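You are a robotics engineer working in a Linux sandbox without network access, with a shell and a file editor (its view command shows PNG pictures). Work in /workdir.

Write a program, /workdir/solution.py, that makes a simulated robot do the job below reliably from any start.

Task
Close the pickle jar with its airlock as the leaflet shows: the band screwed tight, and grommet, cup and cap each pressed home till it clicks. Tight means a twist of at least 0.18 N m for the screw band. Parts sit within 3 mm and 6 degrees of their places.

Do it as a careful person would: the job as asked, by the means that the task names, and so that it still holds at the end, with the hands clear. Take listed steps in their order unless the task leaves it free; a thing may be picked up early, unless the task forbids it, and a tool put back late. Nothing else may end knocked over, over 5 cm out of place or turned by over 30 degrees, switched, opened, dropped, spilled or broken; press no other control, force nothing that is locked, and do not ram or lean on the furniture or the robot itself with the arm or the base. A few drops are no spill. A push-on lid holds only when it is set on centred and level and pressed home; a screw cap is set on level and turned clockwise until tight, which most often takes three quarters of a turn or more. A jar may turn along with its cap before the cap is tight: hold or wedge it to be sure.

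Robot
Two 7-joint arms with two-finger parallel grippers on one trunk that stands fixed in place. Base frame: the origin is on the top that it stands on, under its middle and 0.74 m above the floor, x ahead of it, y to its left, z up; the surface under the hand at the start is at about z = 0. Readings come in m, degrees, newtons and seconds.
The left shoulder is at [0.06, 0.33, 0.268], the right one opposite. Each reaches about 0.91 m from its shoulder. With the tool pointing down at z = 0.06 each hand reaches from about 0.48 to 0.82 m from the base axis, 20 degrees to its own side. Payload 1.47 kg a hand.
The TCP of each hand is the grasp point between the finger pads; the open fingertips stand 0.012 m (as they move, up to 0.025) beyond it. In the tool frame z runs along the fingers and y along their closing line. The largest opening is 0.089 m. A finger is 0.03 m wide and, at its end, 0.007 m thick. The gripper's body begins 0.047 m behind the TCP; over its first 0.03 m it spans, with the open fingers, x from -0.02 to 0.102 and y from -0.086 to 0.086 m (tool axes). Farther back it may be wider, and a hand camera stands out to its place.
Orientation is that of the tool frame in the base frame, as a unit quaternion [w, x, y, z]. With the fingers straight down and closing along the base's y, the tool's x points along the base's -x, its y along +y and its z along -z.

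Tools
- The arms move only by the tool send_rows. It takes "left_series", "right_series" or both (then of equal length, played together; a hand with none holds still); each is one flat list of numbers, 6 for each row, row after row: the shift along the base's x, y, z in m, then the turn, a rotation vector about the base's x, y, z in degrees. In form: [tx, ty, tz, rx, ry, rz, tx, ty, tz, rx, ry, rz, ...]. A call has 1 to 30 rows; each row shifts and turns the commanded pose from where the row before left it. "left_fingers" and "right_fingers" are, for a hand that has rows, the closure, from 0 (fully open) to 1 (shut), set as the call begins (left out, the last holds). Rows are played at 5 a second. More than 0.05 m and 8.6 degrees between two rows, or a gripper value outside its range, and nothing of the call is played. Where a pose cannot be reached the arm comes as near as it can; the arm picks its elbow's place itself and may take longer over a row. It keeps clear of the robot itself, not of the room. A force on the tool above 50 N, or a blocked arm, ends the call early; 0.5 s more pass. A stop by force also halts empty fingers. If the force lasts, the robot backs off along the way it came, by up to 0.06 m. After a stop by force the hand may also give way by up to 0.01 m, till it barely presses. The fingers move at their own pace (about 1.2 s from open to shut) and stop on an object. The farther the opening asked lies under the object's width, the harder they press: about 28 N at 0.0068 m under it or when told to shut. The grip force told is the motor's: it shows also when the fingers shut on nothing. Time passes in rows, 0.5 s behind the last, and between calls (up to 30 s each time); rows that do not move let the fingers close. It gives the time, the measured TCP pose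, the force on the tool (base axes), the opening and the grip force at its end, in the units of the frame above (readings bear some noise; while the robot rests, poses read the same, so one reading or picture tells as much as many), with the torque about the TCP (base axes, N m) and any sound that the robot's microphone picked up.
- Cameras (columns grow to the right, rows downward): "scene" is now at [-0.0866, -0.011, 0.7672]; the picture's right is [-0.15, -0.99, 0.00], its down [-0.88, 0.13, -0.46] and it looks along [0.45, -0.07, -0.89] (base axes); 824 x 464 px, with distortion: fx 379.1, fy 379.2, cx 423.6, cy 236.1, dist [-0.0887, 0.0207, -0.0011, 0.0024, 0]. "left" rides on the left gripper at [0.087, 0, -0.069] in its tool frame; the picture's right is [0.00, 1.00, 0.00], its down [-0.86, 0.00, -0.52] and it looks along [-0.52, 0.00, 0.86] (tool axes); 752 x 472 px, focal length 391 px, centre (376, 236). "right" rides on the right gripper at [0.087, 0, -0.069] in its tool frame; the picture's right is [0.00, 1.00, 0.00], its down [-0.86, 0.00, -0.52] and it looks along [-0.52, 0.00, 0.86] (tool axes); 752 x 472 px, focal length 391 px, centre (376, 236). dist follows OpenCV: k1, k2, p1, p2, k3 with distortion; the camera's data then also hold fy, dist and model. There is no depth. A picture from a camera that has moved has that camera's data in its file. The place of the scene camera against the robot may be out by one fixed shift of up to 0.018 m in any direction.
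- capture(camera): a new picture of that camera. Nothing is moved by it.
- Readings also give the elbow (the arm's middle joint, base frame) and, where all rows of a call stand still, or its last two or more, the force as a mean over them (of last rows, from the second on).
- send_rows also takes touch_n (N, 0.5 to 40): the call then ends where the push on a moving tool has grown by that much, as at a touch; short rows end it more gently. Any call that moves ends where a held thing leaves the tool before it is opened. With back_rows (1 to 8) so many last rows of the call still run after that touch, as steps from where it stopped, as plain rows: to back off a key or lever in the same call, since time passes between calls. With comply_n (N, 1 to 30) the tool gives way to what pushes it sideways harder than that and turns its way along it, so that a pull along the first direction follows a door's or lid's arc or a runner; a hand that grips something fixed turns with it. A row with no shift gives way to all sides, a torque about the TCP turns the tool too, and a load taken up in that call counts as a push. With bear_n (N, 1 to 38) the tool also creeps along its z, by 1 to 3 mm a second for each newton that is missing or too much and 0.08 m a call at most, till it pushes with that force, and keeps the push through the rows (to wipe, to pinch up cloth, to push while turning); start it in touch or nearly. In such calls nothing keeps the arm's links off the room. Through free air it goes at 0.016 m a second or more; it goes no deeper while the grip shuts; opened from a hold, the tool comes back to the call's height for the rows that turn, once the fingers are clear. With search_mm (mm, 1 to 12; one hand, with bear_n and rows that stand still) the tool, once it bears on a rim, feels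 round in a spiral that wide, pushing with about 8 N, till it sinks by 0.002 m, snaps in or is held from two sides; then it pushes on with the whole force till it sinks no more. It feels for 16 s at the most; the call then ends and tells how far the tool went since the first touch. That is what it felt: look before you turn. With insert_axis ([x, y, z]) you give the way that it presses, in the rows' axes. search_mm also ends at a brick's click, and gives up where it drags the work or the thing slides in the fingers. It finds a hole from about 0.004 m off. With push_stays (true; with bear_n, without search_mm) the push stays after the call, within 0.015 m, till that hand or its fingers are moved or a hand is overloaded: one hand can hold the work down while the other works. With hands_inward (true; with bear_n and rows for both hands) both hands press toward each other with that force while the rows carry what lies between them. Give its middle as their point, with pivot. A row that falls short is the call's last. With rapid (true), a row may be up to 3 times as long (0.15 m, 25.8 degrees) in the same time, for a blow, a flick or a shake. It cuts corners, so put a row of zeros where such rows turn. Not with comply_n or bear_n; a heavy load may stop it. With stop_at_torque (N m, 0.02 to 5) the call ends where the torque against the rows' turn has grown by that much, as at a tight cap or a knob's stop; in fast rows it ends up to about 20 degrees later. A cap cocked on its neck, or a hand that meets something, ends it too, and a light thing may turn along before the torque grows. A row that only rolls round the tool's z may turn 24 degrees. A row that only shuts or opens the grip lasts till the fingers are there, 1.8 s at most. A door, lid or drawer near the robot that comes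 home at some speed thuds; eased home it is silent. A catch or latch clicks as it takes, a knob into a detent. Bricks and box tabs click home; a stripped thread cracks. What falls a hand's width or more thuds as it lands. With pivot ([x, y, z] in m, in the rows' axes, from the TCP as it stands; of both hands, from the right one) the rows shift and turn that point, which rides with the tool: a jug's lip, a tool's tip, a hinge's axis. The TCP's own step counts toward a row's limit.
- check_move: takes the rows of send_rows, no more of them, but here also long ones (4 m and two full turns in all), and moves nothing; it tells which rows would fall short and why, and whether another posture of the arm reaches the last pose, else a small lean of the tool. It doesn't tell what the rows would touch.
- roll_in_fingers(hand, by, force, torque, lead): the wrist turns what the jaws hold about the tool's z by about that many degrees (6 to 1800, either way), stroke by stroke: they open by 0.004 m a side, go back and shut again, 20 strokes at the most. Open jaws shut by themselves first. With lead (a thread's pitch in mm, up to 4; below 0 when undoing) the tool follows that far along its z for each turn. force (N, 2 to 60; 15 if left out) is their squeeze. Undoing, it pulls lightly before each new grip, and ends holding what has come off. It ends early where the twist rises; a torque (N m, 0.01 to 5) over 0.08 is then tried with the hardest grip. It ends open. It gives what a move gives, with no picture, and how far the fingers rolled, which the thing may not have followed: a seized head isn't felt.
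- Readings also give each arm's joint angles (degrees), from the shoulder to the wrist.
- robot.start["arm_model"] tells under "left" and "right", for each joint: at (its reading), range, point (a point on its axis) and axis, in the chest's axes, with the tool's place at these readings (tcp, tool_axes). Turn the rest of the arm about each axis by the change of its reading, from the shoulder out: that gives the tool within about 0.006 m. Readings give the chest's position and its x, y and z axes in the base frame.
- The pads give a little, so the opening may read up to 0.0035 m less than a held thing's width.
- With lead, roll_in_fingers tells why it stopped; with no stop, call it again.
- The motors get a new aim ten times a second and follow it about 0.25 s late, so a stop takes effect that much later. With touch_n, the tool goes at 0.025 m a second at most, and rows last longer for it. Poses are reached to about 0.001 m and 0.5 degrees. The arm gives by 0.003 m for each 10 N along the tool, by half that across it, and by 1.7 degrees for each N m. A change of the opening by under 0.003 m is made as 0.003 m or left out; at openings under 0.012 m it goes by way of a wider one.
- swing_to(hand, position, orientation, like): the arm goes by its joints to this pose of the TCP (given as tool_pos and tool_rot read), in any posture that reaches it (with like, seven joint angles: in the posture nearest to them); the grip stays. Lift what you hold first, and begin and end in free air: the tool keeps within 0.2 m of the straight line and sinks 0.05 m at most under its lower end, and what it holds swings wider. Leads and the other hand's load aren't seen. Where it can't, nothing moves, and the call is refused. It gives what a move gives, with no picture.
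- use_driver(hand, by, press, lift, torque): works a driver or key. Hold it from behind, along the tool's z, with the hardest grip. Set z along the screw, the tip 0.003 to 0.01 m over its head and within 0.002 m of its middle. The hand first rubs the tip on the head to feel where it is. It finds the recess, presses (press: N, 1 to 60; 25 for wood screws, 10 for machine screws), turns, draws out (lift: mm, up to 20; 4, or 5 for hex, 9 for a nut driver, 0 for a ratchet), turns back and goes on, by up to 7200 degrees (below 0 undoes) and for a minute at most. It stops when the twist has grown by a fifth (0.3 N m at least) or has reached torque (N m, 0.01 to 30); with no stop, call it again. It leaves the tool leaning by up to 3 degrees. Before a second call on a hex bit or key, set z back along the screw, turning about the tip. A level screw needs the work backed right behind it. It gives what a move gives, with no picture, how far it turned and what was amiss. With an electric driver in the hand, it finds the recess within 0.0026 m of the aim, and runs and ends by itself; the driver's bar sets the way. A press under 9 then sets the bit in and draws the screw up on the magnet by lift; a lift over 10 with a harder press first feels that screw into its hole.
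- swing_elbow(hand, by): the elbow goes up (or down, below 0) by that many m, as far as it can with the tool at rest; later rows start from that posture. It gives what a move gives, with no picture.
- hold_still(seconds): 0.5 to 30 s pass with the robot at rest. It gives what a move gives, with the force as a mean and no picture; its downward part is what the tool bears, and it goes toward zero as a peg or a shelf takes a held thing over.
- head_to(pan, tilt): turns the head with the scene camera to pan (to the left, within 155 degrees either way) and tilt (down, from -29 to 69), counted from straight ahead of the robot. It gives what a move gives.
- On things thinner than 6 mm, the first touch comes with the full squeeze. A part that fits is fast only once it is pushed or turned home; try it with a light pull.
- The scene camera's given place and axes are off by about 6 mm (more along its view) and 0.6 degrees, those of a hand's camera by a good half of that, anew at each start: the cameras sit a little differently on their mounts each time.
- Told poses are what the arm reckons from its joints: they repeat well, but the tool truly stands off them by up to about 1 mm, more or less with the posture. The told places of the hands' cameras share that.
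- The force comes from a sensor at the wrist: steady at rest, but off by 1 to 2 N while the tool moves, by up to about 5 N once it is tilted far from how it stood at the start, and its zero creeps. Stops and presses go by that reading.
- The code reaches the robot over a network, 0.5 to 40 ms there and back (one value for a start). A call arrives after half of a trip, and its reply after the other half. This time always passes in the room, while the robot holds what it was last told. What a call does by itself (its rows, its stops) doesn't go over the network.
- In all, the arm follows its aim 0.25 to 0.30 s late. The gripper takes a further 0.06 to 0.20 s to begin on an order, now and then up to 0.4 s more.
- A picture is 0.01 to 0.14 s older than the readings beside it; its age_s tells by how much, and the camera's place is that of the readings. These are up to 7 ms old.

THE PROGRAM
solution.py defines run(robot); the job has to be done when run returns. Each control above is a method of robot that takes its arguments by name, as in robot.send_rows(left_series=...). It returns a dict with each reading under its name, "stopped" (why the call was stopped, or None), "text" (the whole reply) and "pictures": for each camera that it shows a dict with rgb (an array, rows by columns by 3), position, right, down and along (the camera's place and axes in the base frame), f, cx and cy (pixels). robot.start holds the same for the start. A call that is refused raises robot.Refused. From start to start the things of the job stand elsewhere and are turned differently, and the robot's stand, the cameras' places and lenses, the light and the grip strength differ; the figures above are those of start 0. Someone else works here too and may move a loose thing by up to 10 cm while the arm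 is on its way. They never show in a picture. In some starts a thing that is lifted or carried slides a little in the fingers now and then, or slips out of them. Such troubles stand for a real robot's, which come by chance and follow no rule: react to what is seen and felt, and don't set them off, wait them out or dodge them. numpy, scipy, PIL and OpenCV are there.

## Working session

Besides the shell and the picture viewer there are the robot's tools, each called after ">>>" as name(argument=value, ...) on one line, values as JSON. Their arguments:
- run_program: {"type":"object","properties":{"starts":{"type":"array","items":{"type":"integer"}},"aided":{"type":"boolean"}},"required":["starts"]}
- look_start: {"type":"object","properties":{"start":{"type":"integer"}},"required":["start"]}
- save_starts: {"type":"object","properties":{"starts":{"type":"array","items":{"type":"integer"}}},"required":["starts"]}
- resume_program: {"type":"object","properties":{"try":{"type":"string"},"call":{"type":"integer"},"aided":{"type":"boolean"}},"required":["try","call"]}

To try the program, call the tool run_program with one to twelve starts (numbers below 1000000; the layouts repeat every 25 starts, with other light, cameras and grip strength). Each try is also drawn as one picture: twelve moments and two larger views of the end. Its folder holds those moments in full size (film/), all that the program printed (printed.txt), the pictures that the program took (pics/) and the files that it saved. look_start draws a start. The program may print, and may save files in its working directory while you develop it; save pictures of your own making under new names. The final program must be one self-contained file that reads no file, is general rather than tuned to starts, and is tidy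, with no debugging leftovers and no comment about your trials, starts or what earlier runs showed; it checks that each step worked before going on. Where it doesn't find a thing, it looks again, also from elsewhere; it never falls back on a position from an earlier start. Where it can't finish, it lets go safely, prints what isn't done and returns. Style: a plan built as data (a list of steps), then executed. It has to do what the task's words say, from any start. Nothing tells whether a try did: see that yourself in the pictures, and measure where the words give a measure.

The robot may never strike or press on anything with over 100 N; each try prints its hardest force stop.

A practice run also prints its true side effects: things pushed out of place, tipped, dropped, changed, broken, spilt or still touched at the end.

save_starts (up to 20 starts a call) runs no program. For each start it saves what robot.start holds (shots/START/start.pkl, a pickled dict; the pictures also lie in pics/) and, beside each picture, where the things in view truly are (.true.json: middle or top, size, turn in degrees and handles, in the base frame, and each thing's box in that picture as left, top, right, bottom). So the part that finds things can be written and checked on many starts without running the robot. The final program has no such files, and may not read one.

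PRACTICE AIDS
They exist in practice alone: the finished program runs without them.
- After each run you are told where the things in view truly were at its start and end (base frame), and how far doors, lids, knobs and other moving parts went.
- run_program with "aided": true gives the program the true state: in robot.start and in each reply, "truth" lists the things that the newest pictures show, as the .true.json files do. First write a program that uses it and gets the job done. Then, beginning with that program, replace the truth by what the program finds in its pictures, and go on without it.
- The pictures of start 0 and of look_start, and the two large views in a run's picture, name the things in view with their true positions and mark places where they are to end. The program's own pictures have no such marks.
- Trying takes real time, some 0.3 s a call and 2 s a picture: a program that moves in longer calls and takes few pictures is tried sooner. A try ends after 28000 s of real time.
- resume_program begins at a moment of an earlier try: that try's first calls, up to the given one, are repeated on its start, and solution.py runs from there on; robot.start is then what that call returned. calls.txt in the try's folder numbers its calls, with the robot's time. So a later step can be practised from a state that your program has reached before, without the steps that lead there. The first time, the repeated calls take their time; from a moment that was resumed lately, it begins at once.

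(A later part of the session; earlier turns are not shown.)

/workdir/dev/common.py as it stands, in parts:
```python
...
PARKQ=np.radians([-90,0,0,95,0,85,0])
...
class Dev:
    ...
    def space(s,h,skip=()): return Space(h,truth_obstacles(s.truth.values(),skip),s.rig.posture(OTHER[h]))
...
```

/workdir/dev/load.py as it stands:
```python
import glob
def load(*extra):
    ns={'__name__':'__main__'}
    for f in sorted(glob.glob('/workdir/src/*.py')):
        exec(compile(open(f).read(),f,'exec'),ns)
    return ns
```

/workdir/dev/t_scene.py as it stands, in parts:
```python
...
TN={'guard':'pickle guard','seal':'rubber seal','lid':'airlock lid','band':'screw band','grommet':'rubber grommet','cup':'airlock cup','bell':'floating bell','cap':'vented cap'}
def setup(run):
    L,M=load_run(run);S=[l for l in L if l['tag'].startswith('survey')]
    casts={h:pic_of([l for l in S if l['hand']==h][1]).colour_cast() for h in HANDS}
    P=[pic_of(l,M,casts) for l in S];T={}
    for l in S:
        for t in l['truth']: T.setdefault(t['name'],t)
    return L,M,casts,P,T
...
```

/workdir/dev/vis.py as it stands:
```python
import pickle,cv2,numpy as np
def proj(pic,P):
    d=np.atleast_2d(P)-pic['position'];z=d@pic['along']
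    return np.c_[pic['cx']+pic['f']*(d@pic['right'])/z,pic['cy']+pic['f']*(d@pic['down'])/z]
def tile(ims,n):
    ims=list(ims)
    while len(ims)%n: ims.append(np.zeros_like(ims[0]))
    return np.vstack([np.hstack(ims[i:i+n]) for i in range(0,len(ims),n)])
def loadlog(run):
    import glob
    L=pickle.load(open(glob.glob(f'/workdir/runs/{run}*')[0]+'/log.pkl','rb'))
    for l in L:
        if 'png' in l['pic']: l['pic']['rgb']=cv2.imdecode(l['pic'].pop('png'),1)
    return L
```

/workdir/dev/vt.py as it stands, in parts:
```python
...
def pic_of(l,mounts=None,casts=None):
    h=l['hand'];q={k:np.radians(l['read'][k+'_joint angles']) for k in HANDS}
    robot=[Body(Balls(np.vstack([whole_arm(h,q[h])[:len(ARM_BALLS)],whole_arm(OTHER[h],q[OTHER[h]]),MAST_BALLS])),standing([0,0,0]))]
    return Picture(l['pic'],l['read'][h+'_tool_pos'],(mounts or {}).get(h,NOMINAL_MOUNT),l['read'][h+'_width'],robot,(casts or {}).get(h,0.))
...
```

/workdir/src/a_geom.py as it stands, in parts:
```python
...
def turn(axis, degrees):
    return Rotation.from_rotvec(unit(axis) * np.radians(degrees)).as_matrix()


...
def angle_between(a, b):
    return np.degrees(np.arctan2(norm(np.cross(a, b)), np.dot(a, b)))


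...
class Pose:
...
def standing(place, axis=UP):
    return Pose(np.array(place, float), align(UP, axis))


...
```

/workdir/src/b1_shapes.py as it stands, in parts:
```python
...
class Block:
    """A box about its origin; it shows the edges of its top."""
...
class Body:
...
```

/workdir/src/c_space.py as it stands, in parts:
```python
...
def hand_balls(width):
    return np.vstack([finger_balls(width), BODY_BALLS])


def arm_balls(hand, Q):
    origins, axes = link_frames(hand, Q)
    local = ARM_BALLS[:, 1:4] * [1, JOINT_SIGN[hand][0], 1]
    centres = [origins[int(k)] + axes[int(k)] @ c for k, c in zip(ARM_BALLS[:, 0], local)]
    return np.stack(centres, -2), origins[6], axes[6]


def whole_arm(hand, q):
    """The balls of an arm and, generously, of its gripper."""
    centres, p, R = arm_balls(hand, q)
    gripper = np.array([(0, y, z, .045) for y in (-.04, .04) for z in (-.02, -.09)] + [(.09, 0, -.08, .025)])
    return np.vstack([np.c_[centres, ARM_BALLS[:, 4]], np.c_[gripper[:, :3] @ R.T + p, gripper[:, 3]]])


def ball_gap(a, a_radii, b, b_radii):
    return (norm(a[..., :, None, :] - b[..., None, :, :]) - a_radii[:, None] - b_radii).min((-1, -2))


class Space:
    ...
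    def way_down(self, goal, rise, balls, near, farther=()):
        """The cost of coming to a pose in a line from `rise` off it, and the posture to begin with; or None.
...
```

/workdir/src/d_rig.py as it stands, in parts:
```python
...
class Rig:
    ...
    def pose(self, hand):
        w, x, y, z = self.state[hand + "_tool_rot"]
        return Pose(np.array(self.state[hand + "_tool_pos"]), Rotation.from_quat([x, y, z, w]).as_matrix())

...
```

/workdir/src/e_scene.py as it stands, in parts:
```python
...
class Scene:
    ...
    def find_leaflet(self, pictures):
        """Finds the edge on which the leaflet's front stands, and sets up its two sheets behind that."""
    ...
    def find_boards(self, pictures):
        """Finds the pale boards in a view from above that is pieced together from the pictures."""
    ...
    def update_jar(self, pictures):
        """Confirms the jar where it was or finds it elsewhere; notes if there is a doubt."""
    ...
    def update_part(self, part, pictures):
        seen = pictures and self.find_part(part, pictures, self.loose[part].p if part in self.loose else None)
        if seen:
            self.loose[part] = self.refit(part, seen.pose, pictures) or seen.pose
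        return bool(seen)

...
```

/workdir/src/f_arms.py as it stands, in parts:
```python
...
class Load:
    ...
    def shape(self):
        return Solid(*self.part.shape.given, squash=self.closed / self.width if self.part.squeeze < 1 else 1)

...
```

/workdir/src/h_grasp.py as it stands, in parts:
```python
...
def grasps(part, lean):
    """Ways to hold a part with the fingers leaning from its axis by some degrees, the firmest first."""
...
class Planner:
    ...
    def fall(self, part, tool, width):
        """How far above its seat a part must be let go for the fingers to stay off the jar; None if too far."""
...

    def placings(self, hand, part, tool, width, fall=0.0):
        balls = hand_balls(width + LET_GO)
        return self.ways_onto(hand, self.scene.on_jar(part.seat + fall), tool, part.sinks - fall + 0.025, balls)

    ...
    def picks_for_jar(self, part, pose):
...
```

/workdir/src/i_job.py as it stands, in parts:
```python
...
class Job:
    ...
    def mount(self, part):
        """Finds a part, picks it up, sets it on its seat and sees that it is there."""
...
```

```bash
cd /workdir
cd dev; export OMP_NUM_THREADS=1; cat t_scene.py | head -20; (timeout 560 python3 t_plan.py 0 2 v > ../tmp/plan0.txt 2>&1 &) ; timeout 560 python3 t_plan.py 1 2 v > ../tmp/plan1.txt 2>&1; sleep 10; cat ../tmp/plan0.txt ../tmp/plan1.txt | python3 -c "
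import sys,re
for l in sys.stdin:
    if l.startswith('0'): print(l.strip());continue
    m=re.search(r'q \[(.*)\]',l)
    if not m: print(l.rstrip());continue
    q=[float(x) for x in m.group(1).split()]
    if abs(q[4])>70 or q[1]<-45 or abs(q[0])>95 or abs(q[2])>50 or float(re.search(r'cost (\S+)',l).group(1))>3.5: print(l.rstrip())
"
```

```text
from vt import *
np.set_printoptions(precision=1,suppress=True,linewidth=150)
TN={'guard':'pickle guard','seal':'rubber seal','lid':'airlock lid','band':'screw band','grommet':'rubber grommet','cup':'airlock cup','bell':'floating bell','cap':'vented cap'}
def setup(run):
    L,M=load_run(run);S=[l for l in L if l['tag'].startswith('survey')]
    casts={h:pic_of([l for l in S if l['hand']==h][1]).colour_cast() for h in HANDS}
    P=[pic_of(l,M,casts) for l in S];T={}
    for l in S:
        for t in l['truth']: T.setdefault(t['name'],t)
    return L,M,casts,P,T
if __name__=='__main__':
  for run in ALL[int(sys.argv[1])::2]:
    L,M,casts,P,T=setup(run);sc=Scene();t0=time.time();out=run[4:]
    sc.find_leaflet(P);t=T['airlock leaflet'];c=(sc.leaflet[0].pose.p+sc.leaflet[1].pose.p)/2
    out+=f" leaf {(c-t['centre'])[:2]*1000} {np.degrees(np.arctan2(sc.leaflet[0].pose.R[1,0],sc.leaflet[0].pose.R[0,0]))-90-t['yaw']:.0f} w{sc.leaflet[0].shape.half[1]*2:.2f}"
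    ok=sc.find_jar(P);t=T['pickle jar']
    out+=f" jar {(sc.jar.p-t['centre'])[:2]*1000} {(np.degrees(np.arctan2(sc.jar.R[1,0],sc.jar.R[0,0]))-t['yaw']+45)%90-45:.0f}" if ok else ' NOJAR'
    sc.find_boards(P)
    out+=' boards '+' '.join('S' if b.shape is SOCKET else '%.1f'%min(norm((b.pose.p-T[n]['centre'])[:2])*1000 for n in('lid board','airlock board') if n in T) for b in sc.boards)+' t%.1f\n    '%(time.time()-t0)
    for part in PARTS:
025_start26 [169.1 104.3  -0. ] True
  seal tilt 0 n58 2s left cost 3.7 lean 0 at [ 0.   0.  24.1] g0.7 w 0.048 open 0.066 fall 2.8 q [ 86. -69. -62. 170. 121. -74.  32.]
  lid tilt 0 n72 2s left cost 2.8 lean 0 at [ 0.   0.  25.1] g0.3 w 0.026 open 0.044 fall 0.0 q [ 61. -61. -65. 163. 122. -69.  -1.]
  cap tilt 24 n57 3s right cost 3.1 lean -15 at [ 5.6 -0.  20.8] g0.3 w 0.044 open 0.062 fall 0.0 q [-47. -50.   2. 168.  21.  96.   8.]
025_start34 [ 233.5 -171.    -0. ] True
  cup tilt 75 n16 5s right cost 3.9 lean -75 at [-18.    0.   14.5] g0.0 w 0.038 open 0.056 fall 0.0 q [ 19. -45.  -2. 163. -16.  68.  26.]
025_start39 [ 238.4 -165.3   -0. ] True
   grommet NO PICK [ 0.3 -0.3  0. ] 66.18117432414459 0.7608780860900879
  cup tilt 90 n4 2s right cost 3.6 lean -45 at [-13.1   0.   17. ] g0.1 w 0.038 open 0.056 fall 0.0 q [ -59.  -42.    6.  168.   41.   85. -138.]
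  bell tilt 0 n65 5s right cost 2.8 lean 0 at [ 0.   0.  28.5] g0.0 w 0.021 open 0.039 fall 19.0 q [ 46. -62. -45. 156. 140. -80.  14.]
026_start52 [ 227.  -162.8   -0. ] True
  band tilt 0 n24 1s left cost 2.4 lean 0 at [ 0.   0.  18.5] g0.0 w 0.055 open 0.073 fall 0.0 q [125. -61. -55. 153. 133. -79. -63.]
  grommet tilt 0 n10 1s right cost 1.8 lean 0 at [ 0.   0.  24.8] g0.3 w 0.023 open 0.041 fall 0.0 q [ -7. -59.  22. 166.  20.  72.  44.]
  cup tilt 90 n1 2s right cost 3.6 lean -60 at [-14.8   0.   30.4] g0.0 w 0.038 open 0.056 fall 0.0 q [  -3.   -7.    2.  135.   19.   77. -150.]
026_start56 [ 286.9 -143.5   -0.1] True
  band tilt 0 n24 1s left cost 2.5 lean 0 at [ 0.   0.  18.5] g0.0 w 0.055 open 0.073 fall 0.0 q [  0. -59.  33. 172.  31.  66. -55.]
   bell NO PICK [ 0.2 -0.2  0. ] 90.0131005024353 19.232284545898438
026_start60 [ 286.4 -198.8   -0. ] True
  grommet tilt 0 n81 3s right cost 3.0 lean 0 at [ 0.   0.  24.8] g0.3 w 0.023 open 0.041 fall 0.0 q [ 91. -68. -60. 170. 123. -73.  22.]
026_start65 [192.6 101.8  -0. ] True
  seal tilt 0 n20 1s left cost 4.6 lean 0 at [ 0.   0.  24.1] g0.7 w 0.048 open 0.066 fall 2.8 q [ 89. -62. -42. 169. 141. -70. -69.]
  lid tilt 0 n61 2s left cost 3.3 lean 0 at [ 0.   0.  25.1] g0.3 w 0.026 open 0.044 fall 0.0 q [ 60. -62. -54. 171. 129. -67. -53.]
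  band tilt 0 n24 1s left cost 2.5 lean 0 at [ 0.   0.  18.5] g0.0 w 0.055 open 0.073 fall 0.0 q [ 46. -62. -68. 163. 119. -70.  -1.]
  cup tilt 90 n6 2s left cost 3.8 lean -60 at [-11.6   0.    3.9] g0.1 w 0.038 open 0.056 fall 0.0 q [ 74.   7.   2. 124. -41.  46. 100.]
  bell tilt 90 n25 13s left cost 5.4 lean -90 at [-22.4   0.   20.1] g0.7 w 0.021 open 0.039 fall 18.0 q [  69.   16.    0.  106.   -0.   57. -111.]
026_start69 [ 284.5 -137.1   -0. ] True
  guard tilt 0 n28 1s right cost 1.8 lean 0 at [ 0.   0.  24.4] g0.0 w 0.012 open 0.030 fall 15.0 q [ 98. -26. -23. 149. -12.  57.  69.]
  grommet tilt 11 n23 1s right cost 2.0 lean 0 at [-11.    0.   24.8] g0.6 w 0.023 open 0.033 fall 0.0 q [ 21. -46.   1. 163.  -3.  74.  27.]
  bell tilt 0 n64 5s right cost 2.7 lean 0 at [ 0.   0.  28.5] g0.0 w 0.021 open 0.039 fall 19.0 q [ 47. -62. -46. 156. 140. -80.  -1.]
026_start73 [ 286.7 -155.2   -0. ] True
  seal tilt 23 n17 2s right cost 4.3 lean -15 at [ 5.4  0.  26.3] g1.0 w 0.048 open 0.066 fall 3.6 q [ 63. -10.  13. 155. -11.  34.  84.]
  bell tilt 0 n60 9s right cost 3.2 lean 0 at [ 0.   0.  28.5] g0.0 w 0.021 open 0.039 fall 19.0 q [131. -65. -60. 169. 124. -72. -29.]
025_start29 [ 272.4 -146.3   -0.1] True
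  band tilt 0 n24 1s left cost 2.4 lean 0 at [ 0.   0.  18.5] g0.0 w 0.055 open 0.073 fall 0.0 q [ -3. -58.  32. 172.  30.  65.  31.]
025_start36 [ 231.7 -161.8    0. ] True
  cup tilt 90 n3 2s right cost 3.6 lean -75 at [-19.5   0.   14.9] g0.0 w 0.038 open 0.056 fall 0.0 q [ -27.  -18.   28.  141.    2.   75. -153.]
025_start43 [ 242.7 -155.2   -0.1] True
  band tilt 0 n24 1s left cost 1.3 lean 0 at [ 0.  0. 20.] g0.0 w 0.055 open 0.073 fall 0.0 q [  6. -58.  22. 166.  20.  71. -19.]
  grommet tilt 0 n25 2s right cost 3.3 lean 0 at [11.   0.  24.8] g0.6 w 0.023 open 0.041 fall 0.0 q [ 93. -65. -61. 168. 123. -71. -24.]
  bell tilt 90 n2 18s right cost 8.9 lean -105 at [-23.1   0.   14.3] g0.7 w 0.021 open 0.039 fall 21.0 q [  93.  -64.  -68.  169.  132.  -72. -107.]
026_start53 [ 324.7 -194.8   -0. ] True
  bell tilt 0 n24 1s right cost 1.3 lean 0 at [ 0.   0.  28.5] g0.0 w 0.021 open 0.039 fall 19.0 q [-40. -49.   1. 162.   0.  67.   5.]
026_start58 [ 292.2 -151.1   -0. ] True
  band tilt 0 n48 1s left cost 0.9 lean 0 at [ 0.   0.  18.5] g0.0 w 0.055 open 0.073 fall 0.0 q [ 27. -49.  -1. 165.  -1.  64.  -4.]
026_start62 [ 314.9 -154.9   -0. ] True
  seal tilt 25 n16 2s left cost 4.1 lean -15 at [ 5.4  0.  26.3] g1.0 w 0.048 open 0.066 fall 3.6 q [ 77. -23.   0. 152. -13.  46. 100.]
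  band tilt 0 n24 1s left cost 2.4 lean 0 at [ 0.   0.  18.5] g0.0 w 0.055 open 0.073 fall 0.0 q [125. -61. -55. 153. 133. -78. -78.]
  grommet tilt 0 n21 2s right cost 2.6 lean 0 at [-11.    0.   27.8] g1.3 w 0.023 open 0.041 fall 0.0 q [  6. -48.   1. 165.   1.  63.  21.]
  cup tilt 90 n6 3s right cost 4.0 lean -75 at [-19.3   0.   15.7] g0.0 w 0.038 open 0.056 fall 0.0 q [-45. -45.  27. 162.  44.  67. -63.]
026_start66 [155.7  -2.7   0. ] True
  seal tilt 0 n96 3s right cost 3.7 lean -15 at [ 5.4  0.  26.3] g1.0 w 0.048 open 0.066 fall 3.6 q [66. 22.  3. 99. 16. 58. 91.]
  lid tilt 0 n102 3s left cost 3.3 lean 0 at [ 0.   0.  25.1] g0.3 w 0.026 open 0.044 fall 0.0 q [104. -68. -61. 169. 123. -73. -26.]
  band tilt 0 n61 2s left cost 2.7 lean -15 at [-4.6  0.  19.4] g0.0 w 0.055 open 0.073 fall 0.0 q [-20. -50.   1. 164.  -1.  82.  -4.]
  cup tilt 90 n2 4s right cost 4.3 lean -75 at [-19.3   0.    3.7] g0.1 w 0.038 open 0.056 fall 0.0 q [ 62. -35.   3. 155. -10.  70. 135.]
  cap tilt 0 n44 2s right cost 3.7 lean -30 at [-3.7  0.  23.7] g1.1 w 0.044 open 0.062 fall 0.0 q [-17. -41.   1. 159.   0.  91.  -1.]
026_start71 [ 276.8 -112.3   -0. ] True
  grommet tilt 0 n49 2s right cost 3.0 lean 0 at [ 6.   0.  24.8] g0.4 w 0.023 open 0.041 fall 0.0 q [109. -62. -52. 154. 135. -79.  29.]
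  bell tilt 90 n4 15s left cost 7.7 lean -105 at [-24.5   0.   13.9] g0.8 w 0.021 open 0.039 fall 21.0 q [  42.   18.   40.  118.  -35.   42. -107.]
026_start74 [ 205.5 -217.4   -0. ] True
  cup tilt 90 n8 4s right cost 4.2 lean -90 at [-18.5  -0.    8.9] g0.0 w 0.038 open 0.056 fall 0.0 q [ -1. -40.   3. 159.  -8.  73.  56.]
```

```bash
cd /workdir/dev; export OMP_NUM_THREADS=1; cat common.py | head -30; cat > t_dbg.py <<'E'
from vt import *
from t_scene import TN,setup
np.set_printoptions(precision=1,suppress=True,linewidth=150)
class FakeRobot:
    start={**{h+'_joint angles':np.degrees(PARKQ) for h in HANDS},**{h+'_width':OPEN for h in HANDS}}
def scene_of(run,upto=None):
    f=f'/workdir/tmp/scene_{run}.pkl';job=Job(FakeRobot());sc=job.scene
    if not os.path.exists(f):
        L,M,casts,P,T=setup(run)
        sc.find_leaflet(P);sc.update_jar(P);sc.find_boards(P)
        for p in PARTS: sc.update_part(p,P)
        pickle.dump(dict(jar=(sc.jar.p,sc.jar.R),leaf=[(b.shape.half*2,b.pose.p,b.pose.R) for b in sc.leaflet],boards=[(b.shape is BOARD,b.pose.p,b.pose.R) for b in sc.boards],loose={p.name:(v.p,v.R) for p,v in sc.loose.items()}),open(f,'wb'))
    d=pickle.load(open(f,'rb'))
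    sc.jar=Pose(*d['jar']);sc.jar_is_sure=True;sc.leaflet=[Body(Block(*s),Pose(p,R)) for s,p,R in d['leaf']]
    sc.boards=[Body(BOARD if b else SOCKET,Pose(p,R)) for b,p,R in d['boards']];sc.loose={p:Pose(*d['loose'][p.name]) for p in PARTS}
    for p in PARTS[:PARTS.index(upto) if upto else 0]:
        sc.mount(p)
        if p is BAND: sc.mounted[p]-=.007
    return job
def desc(k): return f"{k.hand} cost {k.cost:.1f} lean {angle_between(k.grasp.tool.axis,-UP)*np.sign(k.grasp.tool.R[2,0]):.0f} at {k.grasp.tool.p*1000} g{k.grasp.cost:.1f} open {k.opening:.3f} q {np.degrees(k.posture).round()}"
if __name__=='__main__':
    for run,part in (('025_start26',LID),('026_start60',GROMMET),('026_start52',BAND),('026_start69',BELL),('026_start66',LID)):
        job=scene_of(run,part);pose=job.scene.loose[part];print(run,part.name,pose.p*1000,job.scene.jar.p*1000)
        r=job.planner.picks_for_jar(part,pose)
        for h in HANDS:
            k=next((k for k in r if k.hand==h),None);print('  ',h,k and desc(k))
            g=grasps(part,0)[0];pl=job.planner.placings(h,part,g.tool,g.width,job.planner.fall(part,g.tool,g.width))
            print('     placings',len(pl),pl and (round(pl[0][0],2),np.degrees(pl[0][2]).round()))
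            sp=job.arms.space(h);best=None
            for s in range(0,360,15):
                w=sp.way_down(standing(pose.p)@Pose(np.zeros(3),turn(UP,s))@g.tool,HOVER*UP,hand_balls(.04),PARKED,[.04]*2)
                if w and(best is None or w[0]<best[0]): best=w
            print('     way',best and (round(best[0],2),np.degrees(best[1]).round()))
E
python3 t_dbg.py
```

```text
import sys,pickle,time
sys.path.insert(0,'/workdir/dev')
from load import load
globals().update({k:v for k,v in load().items() if not k.startswith('__')})
PARKQ=np.radians([-90,0,0,95,0,85,0])
CAMP=np.array([.087,0,-.069]);CAMA=np.array([-.518,0,.855])
def brief(rig,h):
    L=rig.state
    ex=' | '.join(l for l in rig.reply['text'].split('\n') if not l.startswith(('time_s','left_','right_','chest','head pan','left joints allow','right joints allow')))
    return f"t={L['time_s']} p={L[h+'_tool_pos']} F={L[h+'_force']} M={L[h+'_moment']} w={L[h+'_width']} g={L[h+'_gripper_force']} {ex}"
def truth_obstacles(truth,skip=()):
    obs=[]
    for t in truth:
        if t['name'] in skip or 'yaw' not in t: continue
        c=np.array(t['centre']);R=turn(UP,t['yaw']);half=np.array(t['size'])/2
        if t['tilt']>5: half=np.array([half.max(),half.max(),(t['foot_top_z'][1]-t['foot_top_z'][0])/2])
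        if 'leaflet' in t['name']:
            def f(P,c=c,R=R,half=half):
                L=(P-c)@R
                return np.maximum(box_distance(L,half),-(L[...,1]+half[1])*.9+(L[...,2]+half[2])*.35)
            obs.append(f)
        elif t['name']=='airlock board':
            obs.append(lambda P,c=c*[1,1,0],R=R:box_distance((P-c)@R,[.16,.04,.01]))
            k=c*[1,1,0]+R[:,0]*.045*np.sign(R[1,0])
            obs.append(lambda P,k=k:box_distance(P-k,[.013,.013,.024]))
        else: obs.append(lambda P,c=c,R=R,half=half:box_distance((P-c)@R,half))
    return obs
class Dev:
    def __init__(s,robot):
        s.rig=Rig(robot);s.log=[];s.rng=np.random.default_rng(0);s.truth={};s.frozen=set()
025_start26 lid [215.7 434.1  18.9] [169.1 104.3  -0. ]
   left left cost 2.8 lean 0 at [ 0.   0.  25.1] g0.3 open 0.044 q [ 61. -61. -65. 163. 122. -69.  -1.]
     placings 12 (np.float64(0.31), array([ 63., -45.,   1., 158.,   1.,  67.,   5.]))
     way (np.float64(2.12), array([ 61., -61., -65., 163., 122., -69.,  -1.]))
   right None
     placings 12 (np.float64(1.73), array([166., -28., -81., 123., -31.,  66., -22.]))
     way None
026_start60 grommet [ 211.1 -337.8   18.3] [ 286.4 -198.8   -0. ]
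   left NoneTraceback (most recent call last):
  File "/workdir/dev/t_dbg.py", line 27, in <module>
    g=grasps(part,0)[0];pl=job.planner.placings(h,part,g.tool,g.width,job.planner.fall(part,g.tool,g.width))
                           ~~~~~~~~~~~~~~~~~~~~^^^^^^^^^^^^^^^^^^^^^^^^^^^^^^^^^^^^^^^^^^^^^^^^^^^^^^^^^^^^^
  File "/workdir/src/h_grasp.py", line 79, in placings
    return self.ways_onto(hand, self.scene.on_jar(part.seat + fall), tool, part.sinks - fall + 0.025, balls)
                                                  ~~~~~~~~~~^~~~~~
TypeError: unsupported operand type(s) for +: 'float' and 'NoneType'
```

```bash
cd /workdir/dev; export OMP_NUM_THREADS=1; grep -h "swing False\|NO ROUTE" ../runs/030_start*/printed.txt | sed 's/^\[[0-9|]*\]//' | sort | uniq -c | sort -rn | awk '{$1=$1};1' | cut -c1-130 | head -60
```

```text
9 swing False asked [109. -34. 12. 123. -4. 82. 22.] got [108. -18. 15. 131. -7. 59. 28.]
9 swing False asked [108. -26. 13. 127. -5. 70. 25.] got [108. -18. 15. 131. -7. 59. 28.]
9 swing False asked [108. -22. 14. 129. -6. 65. 26.] got [108. -18. 15. 131. -7. 59. 28.]
9 swing False asked [108. -20. 14. 130. -7. 62. 27.] got [108. -18. 15. 131. -7. 59. 28.]
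6 swing False asked [119. -16. 5. 122. 7. 71. -58.] got [108. -18. 15. 131. -7. 59. 28.]
5 swing False asked [114. -17. 10. 126. -0. 65. -15.] got [108. -18. 15. 131. -7. 59. 28.]
5 swing False asked [111. -17. 12. 129. -4. 62. 6.] got [108. -18. 15. 131. -7. 59. 28.]
5 swing False asked [109. -18. 14. 130. -5. 61. 17.] got [108. -18. 15. 131. -7. 59. 28.]
5 swing False asked [108. -52. -16. 142. 169. -83. 162.] got [108. -53. -16. 142. 168. -82. 161.]
5 swing False asked [108. -19. 15. 125. -7. 66. 26.] got [108. -18. 15. 131. -7. 59. 28.]
5 swing False asked [108. -19. 14. 119. -6. 72. 25.] got [108. -18. 15. 131. -7. 59. 28.]
5 swing False asked [108. -18. 15. 129. -7. 61. 27.] got [108. -18. 15. 131. -7. 59. 28.]
5 swing False asked [108. -18. 15. 128. -7. 62. 27.] got [108. -18. 15. 131. -7. 59. 28.]
5 swing False asked [108. -18. 15. 127. -7. 63. 27.] got [108. -18. 15. 131. -7. 59. 28.]
5 swing False asked [107. -17. 15. 123. -7. 66. 27.] got [108. -18. 15. 131. -7. 59. 28.]
5 swing False asked [107. -17. 15. 115. -7. 74. 25.] got [108. -18. 15. 131. -7. 59. 28.]
5 swing False asked [107. -16. 14. 99. -7. 88. 23.] got [108. -18. 15. 131. -7. 59. 28.]
5 swing False asked [ 5. -33. 8. 138. -169. -93. 20.] got [ 2. -34. 10. 138. -168. -93. 18.]
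4 swing False asked [127. -14. 5. 142. -23. 59. 115.] got [118. -15. 13. 142. -17. 58. 91.]
4 swing False asked [124. -41. -5. 143. 4. 60. -21.] got [121. -40. 1. 145. 6. 59. -33.]
4 swing False asked [108. -52. -16. 142. 169. -83. 162.] got [104. -52. -15. 142. 165. -78. 152.]
4 swing False asked [-47. -40. 2. 141. 166. -90. -55.] got [-42. -40. 1. 141. 159. -85. -45.]
4 swing False asked [-36. -53. -11. 145. 165. -88. -92.] got [-31. -54. -12. 145. 158. -84. -83.]
4 swing False asked [ 149. -61. -13. 146. 166. -88. -156.] got [ 148. -61. -13. 146. 165. -87. -156.]
4 swing False asked [ 149. -61. -13. 146. 166. -88. -156.] got [ 146. -60. -14. 145. 163. -83. -156.]
4 swing False asked [ -64. -56. -10. 146. 166. -88. -102.] got [-53. -57. -11. 146. 158. -85. -97.]
4 swing False asked [ 17. -46. -9. 142. -167. -87. 80.] got [ 13. -45. -6. 142. -160. -82. 70.]
4 swing False asked [ 5. -33. 8. 138. -169. -93. 20.] got [ -0. -34. 10. 138. -163. -88. 21.]
3 swing False asked [139. 7. -16. 121. -4. 65. -24.] got [133. -13. -6. 144. -4. 53. -73.]
3 swing False asked [136. -3. -11. 132. -4. 59. -49.] got [133. -13. -6. 144. -4. 53. -73.]
3 swing False asked [134. -10. -7. 141. -4. 55. -67.] got [133. -13. -6. 144. -4. 53. -73.]
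3 swing False asked [134. -8. -8. 138. -4. 56. -61.] got [133. -13. -6. 144. -4. 53. -73.]
3 swing False asked [131. -11. -3. 142. -5. 54. -69.] got [133. -13. -6. 144. -4. 53. -73.]
3 swing False asked [128. -10. -0. 140. -6. 55. -66.] got [133. -13. -6. 144. -4. 53. -73.]
3 swing False asked [128. -6. 2. 132. -17. 69. 138.] got [116. -15. 16. 142. -18. 58. 103.]
3 swing False asked [126. -15. 3. 122. 6. 70. -53.] got [125. -18. 3. 125. 3. 67. -35.]
3 swing False asked [125. -12. 6. 104. 7. 88. -90.] got [124. -15. 7. 110. 8. 85. -90.]
3 swing False asked [124. -7. 5. 137. -8. 56. -58.] got [133. -13. -6. 144. -4. 53. -73.]
3 swing False asked [123. -25. 4. 129. 8. 77. -96.] got [108. -18. 15. 131. -7. 59. 28.]
3 swing False asked [122. -11. 9. 137. -18. 64. 121.] got [116. -15. 16. 142. -18. 58. 103.]
3 swing False asked [121. -30. 4. 144. -7. 54. 29.] got [121. -29. 5. 145. -10. 54. 42.]
3 swing False asked [119. -13. 12. 139. -18. 61. 112.] got [116. -15. 16. 142. -18. 58. 103.]
3 swing False asked [119. -10. 4. 117. 3. 67. -18.] got [119. -25. 5. 137. -4. 57. 20.]
3 swing False asked [117. -14. 14. 140. -18. 60. 107.] got [116. -15. 16. 142. -18. 58. 103.]
3 swing False asked [115. -22. 9. 130. 0. 68. -34.] got [108. -18. 15. 131. -7. 59. 28.]
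3 swing False asked [115. -21. 11. 136. -19. 57. 74.] got [111. -22. 14. 140. -18. 53. 74.]
3 swing False asked [115. -1. 15. 130. -11. 60. -43.] got [133. -13. -6. 144. -4. 53. -73.]
3 swing False asked [113. -26. 9. 133. -0. 72. -56.] got [108. -18. 15. 131. -7. 59. 28.]
3 swing False asked [111. -20. 12. 130. -3. 64. -3.] got [108. -18. 15. 131. -7. 59. 28.]
3 swing False asked [110. -22. 12. 132. -4. 65. -14.] got [108. -18. 15. 131. -7. 59. 28.]
3 swing False asked [109. -20. 13. 131. -5. 62. 7.] got [108. -18. 15. 131. -7. 59. 28.]
3 swing False asked [109. -19. 13. 131. -5. 61. 12.] got [108. -18. 15. 131. -7. 59. 28.]
3 swing False asked [108. -16. 15. 125. -8. 63. 27.] got [108. -18. 15. 131. -7. 59. 28.]
3 swing False asked [108. -13. 15. 119. -8. 67. 27.] got [108. -18. 15. 131. -7. 59. 28.]
3 swing False asked [108. -9. 16. 107. -9. 74. 27.] got [108. -18. 15. 131. -7. 59. 28.]
3 swing False asked [108. 1. 16. 83. -11. 89. 26.] got [108. -18. 15. 131. -7. 59. 28.]
3 swing False asked [103. -19. 18. 130. -5. 60. 25.] got [108. -18. 15. 131. -7. 59. 28.]
3 swing False asked [-45. -40. 2. 141. 162. -87. -50.] got [-41. -40. 0. 141. 161. -87. -46.]
3 swing False asked [ 98. -20. 21. 129. -2. 61. 23.] got [108. -18. 15. 131. -7. 59. 28.]
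3 swing False asked [ 88. -22. 28. 127. 2. 63. 18.] got [108. -18. 15. 131. -7. 59. 28.]
```

```bash
cd /workdir/dev; export OMP_NUM_THREADS=1; cat > t3.py <<'E'
from common import *
np.set_printoptions(precision=0,suppress=True,linewidth=150)
def gaps(hand,q):
    centres,p,R=arm_balls(hand,q);link,radii=ARM_BALLS[:,0],ARM_BALLS[:,4]
    g=ROUGH_HAND[:,:3]@R.T+p;h=(g,ROUGH_HAND[:,3])
    L=lambda a,b:(centres[(link>=a)&(link<=b)],radii[(link>=a)&(link<=b)])
    o=whole_arm(OTHER[hand],PARKED);m=(MAST_BALLS[:,:3],MAST_BALLS[:,3])
    return p*1000,np.array([ball_gap(*L(4,5),*L(0,1)),ball_gap(*h,*L(0,1)),ball_gap(*h,*L(3,4)),ball_gap(*L(1,5),*m),ball_gap(*h,*m),ball_gap(*L(1,5),o[:,:3],o[:,3]),ball_gap(*h,o[:,:3],o[:,3])])*1000
if __name__=='__main__':
  print('wrist-base hand-base hand-fore arm-mast hand-mast arm-other hand-other')
  for q in ([108,-18,15,131,-7,59,28],[133,-13,-6,144,-4,53,-73],[116,-15,16,142,-18,58,103],[124,-15,7,110,8,85,-90],[125,-18,3,125,3,67,-35],[121,-40,1,145,6,59,-33],[121,-29,5,145,-10,54,42],[108,-53,-16,142,168,-82,161],[2,-34,10,138,-168,-93,18],[-41,-40,0,141,161,-87,-46],[-29,-54,-12,145,162,-88,-84],[148,-61,-13,146,165,-87,-156],[13,-45,-6,142,-160,-82,70],[116,-68,-62,169,121,-73,16],[137,-69,-61,169,122,-74,-52]):
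    for h in HANDS: print(h[0],q,*gaps(h,np.radians(q)),end='   ')
    print()
E
python3 t3.py
```

```text
wrist-base hand-base hand-fore arm-mast hand-mast arm-other hand-other
l [108, -18, 15, 131, -7, 59, 28] [-144.  -32.  265.] [175. 298.  96.  71.  41. 244. 218.]   r [108, -18, 15, 131, -7, 59, 28] [-144.   32.  265.] [175. 298.  96.  71.  41. 244. 218.]   
l [133, -13, -6, 144, -4, 53, -73] [-147.   44.  147.] [151. 223.  96.  74.  79. 287. 317.]   r [133, -13, -6, 144, -4, 53, -73] [-147.  -44.  147.] [151. 223.  96.  74.  79. 287. 317.]   
l [116, -15, 16, 142, -18, 58, 103] [-130.   26.  175.] [150. 221.  96. 111.  33. 327. 263.]   r [116, -15, 16, 142, -18, 58, 103] [-130.  -26.  175.] [150. 221.  96. 111.  33. 327. 263.]   
l [124, -15, 7, 110, 8, 85, -90] [-228.   51.  366.] [207. 290.  96. 110. 146. 274. 295.]   r [124, -15, 7, 110, 8, 85, -90] [-228.  -51.  366.] [207. 290.  96. 110. 146. 274. 295.]   
l [125, -18, 3, 125, 3, 67, -35] [-201.   12.  299.] [185. 302.  96.  87. 114. 252. 269.]   r [125, -18, 3, 125, 3, 67, -35] [-201.  -12.  299.] [185. 302.  96.  87. 114. 252. 269.]   
l [121, -40, 1, 145, 6, 59, -33] [-137.   47.  297.] [148. 231.  96.  54.  43. 284. 258.]   r [121, -40, 1, 145, 6, 59, -33] [-137.  -47.  297.] [148. 231.  96.  54.  43. 284. 258.]   
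l [121, -29, 5, 145, -10, 54, 42] [-128.   17.  242.] [146. 245.  96.  79.  27. 291. 234.]   r [121, -29, 5, 145, -10, 54, 42] [-128.  -17.  242.] [146. 245.  96.  79.  27. 291. 234.]   
l [108, -53, -16, 142, 168, -82, 161] [107. 219. 305.] [133.  27.  82. 132. 109. 345. 342.]   r [108, -53, -16, 142, 168, -82, 161] [ 107. -219.  305.] [133.  27.  82. 132. 109. 345. 342.]   
l [2, -34, 10, 138, -168, -93, 18] [136. 260. 318.] [139.  17.  65. 144. 208. 413. 414.]   r [2, -34, 10, 138, -168, -93, 18] [ 136. -260.  318.] [139.  17.  65. 144. 208. 413. 414.]   
l [-41, -40, 0, 141, 161, -87, -46] [ 79. 454. 316.] [144.  25.  75. 142. 343. 389. 582.]   r [-41, -40, 0, 141, 161, -87, -46] [  79. -454.  316.] [144.  25.  75. 142. 343. 389. 582.]   
l [-29, -54, -12, 145, 162, -88, -84] [ 64. 437. 304.] [126.  18.  73. 128. 338. 390. 588.]   r [-29, -54, -12, 145, 162, -88, -84] [  64. -437.  304.] [126.  18.  73. 128. 338. 390. 588.]   
l [148, -61, -13, 146, 165, -87, -156] [ 56. 234. 302.] [119.  18.  75. 106. 109. 336. 358.]   r [148, -61, -13, 146, 165, -87, -156] [  56. -234.  302.] [119.  18.  75. 106. 109. 336. 358.]   
l [13, -45, -6, 142, -160, -82, 70] [156. 231. 321.] [137.  23.  82. 143. 168. 424. 378.]   r [13, -45, -6, 142, -160, -82, 70] [ 156. -231.  321.] [137.  23.  82. 143. 168. 424. 378.]   
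l [116, -68, -62, 169, 121, -73, 16] [209. 271.  94.] [ 61.  33.  95. 201. 228. 397. 500.]   r [116, -68, -62, 169, 121, -73, 16] [ 209. -271.   94.] [ 61.  33.  95. 201. 228. 397. 500.]   
l [137, -69, -61, 169, 122, -74, -52] [176. 223.  98.] [ 59.  52.  94. 137. 163. 329. 429.]   r [137, -69, -61, 169, 122, -74, -52] [ 176. -223.   98.] [ 59.  52.  94. 137. 163. 329. 429.]   
```

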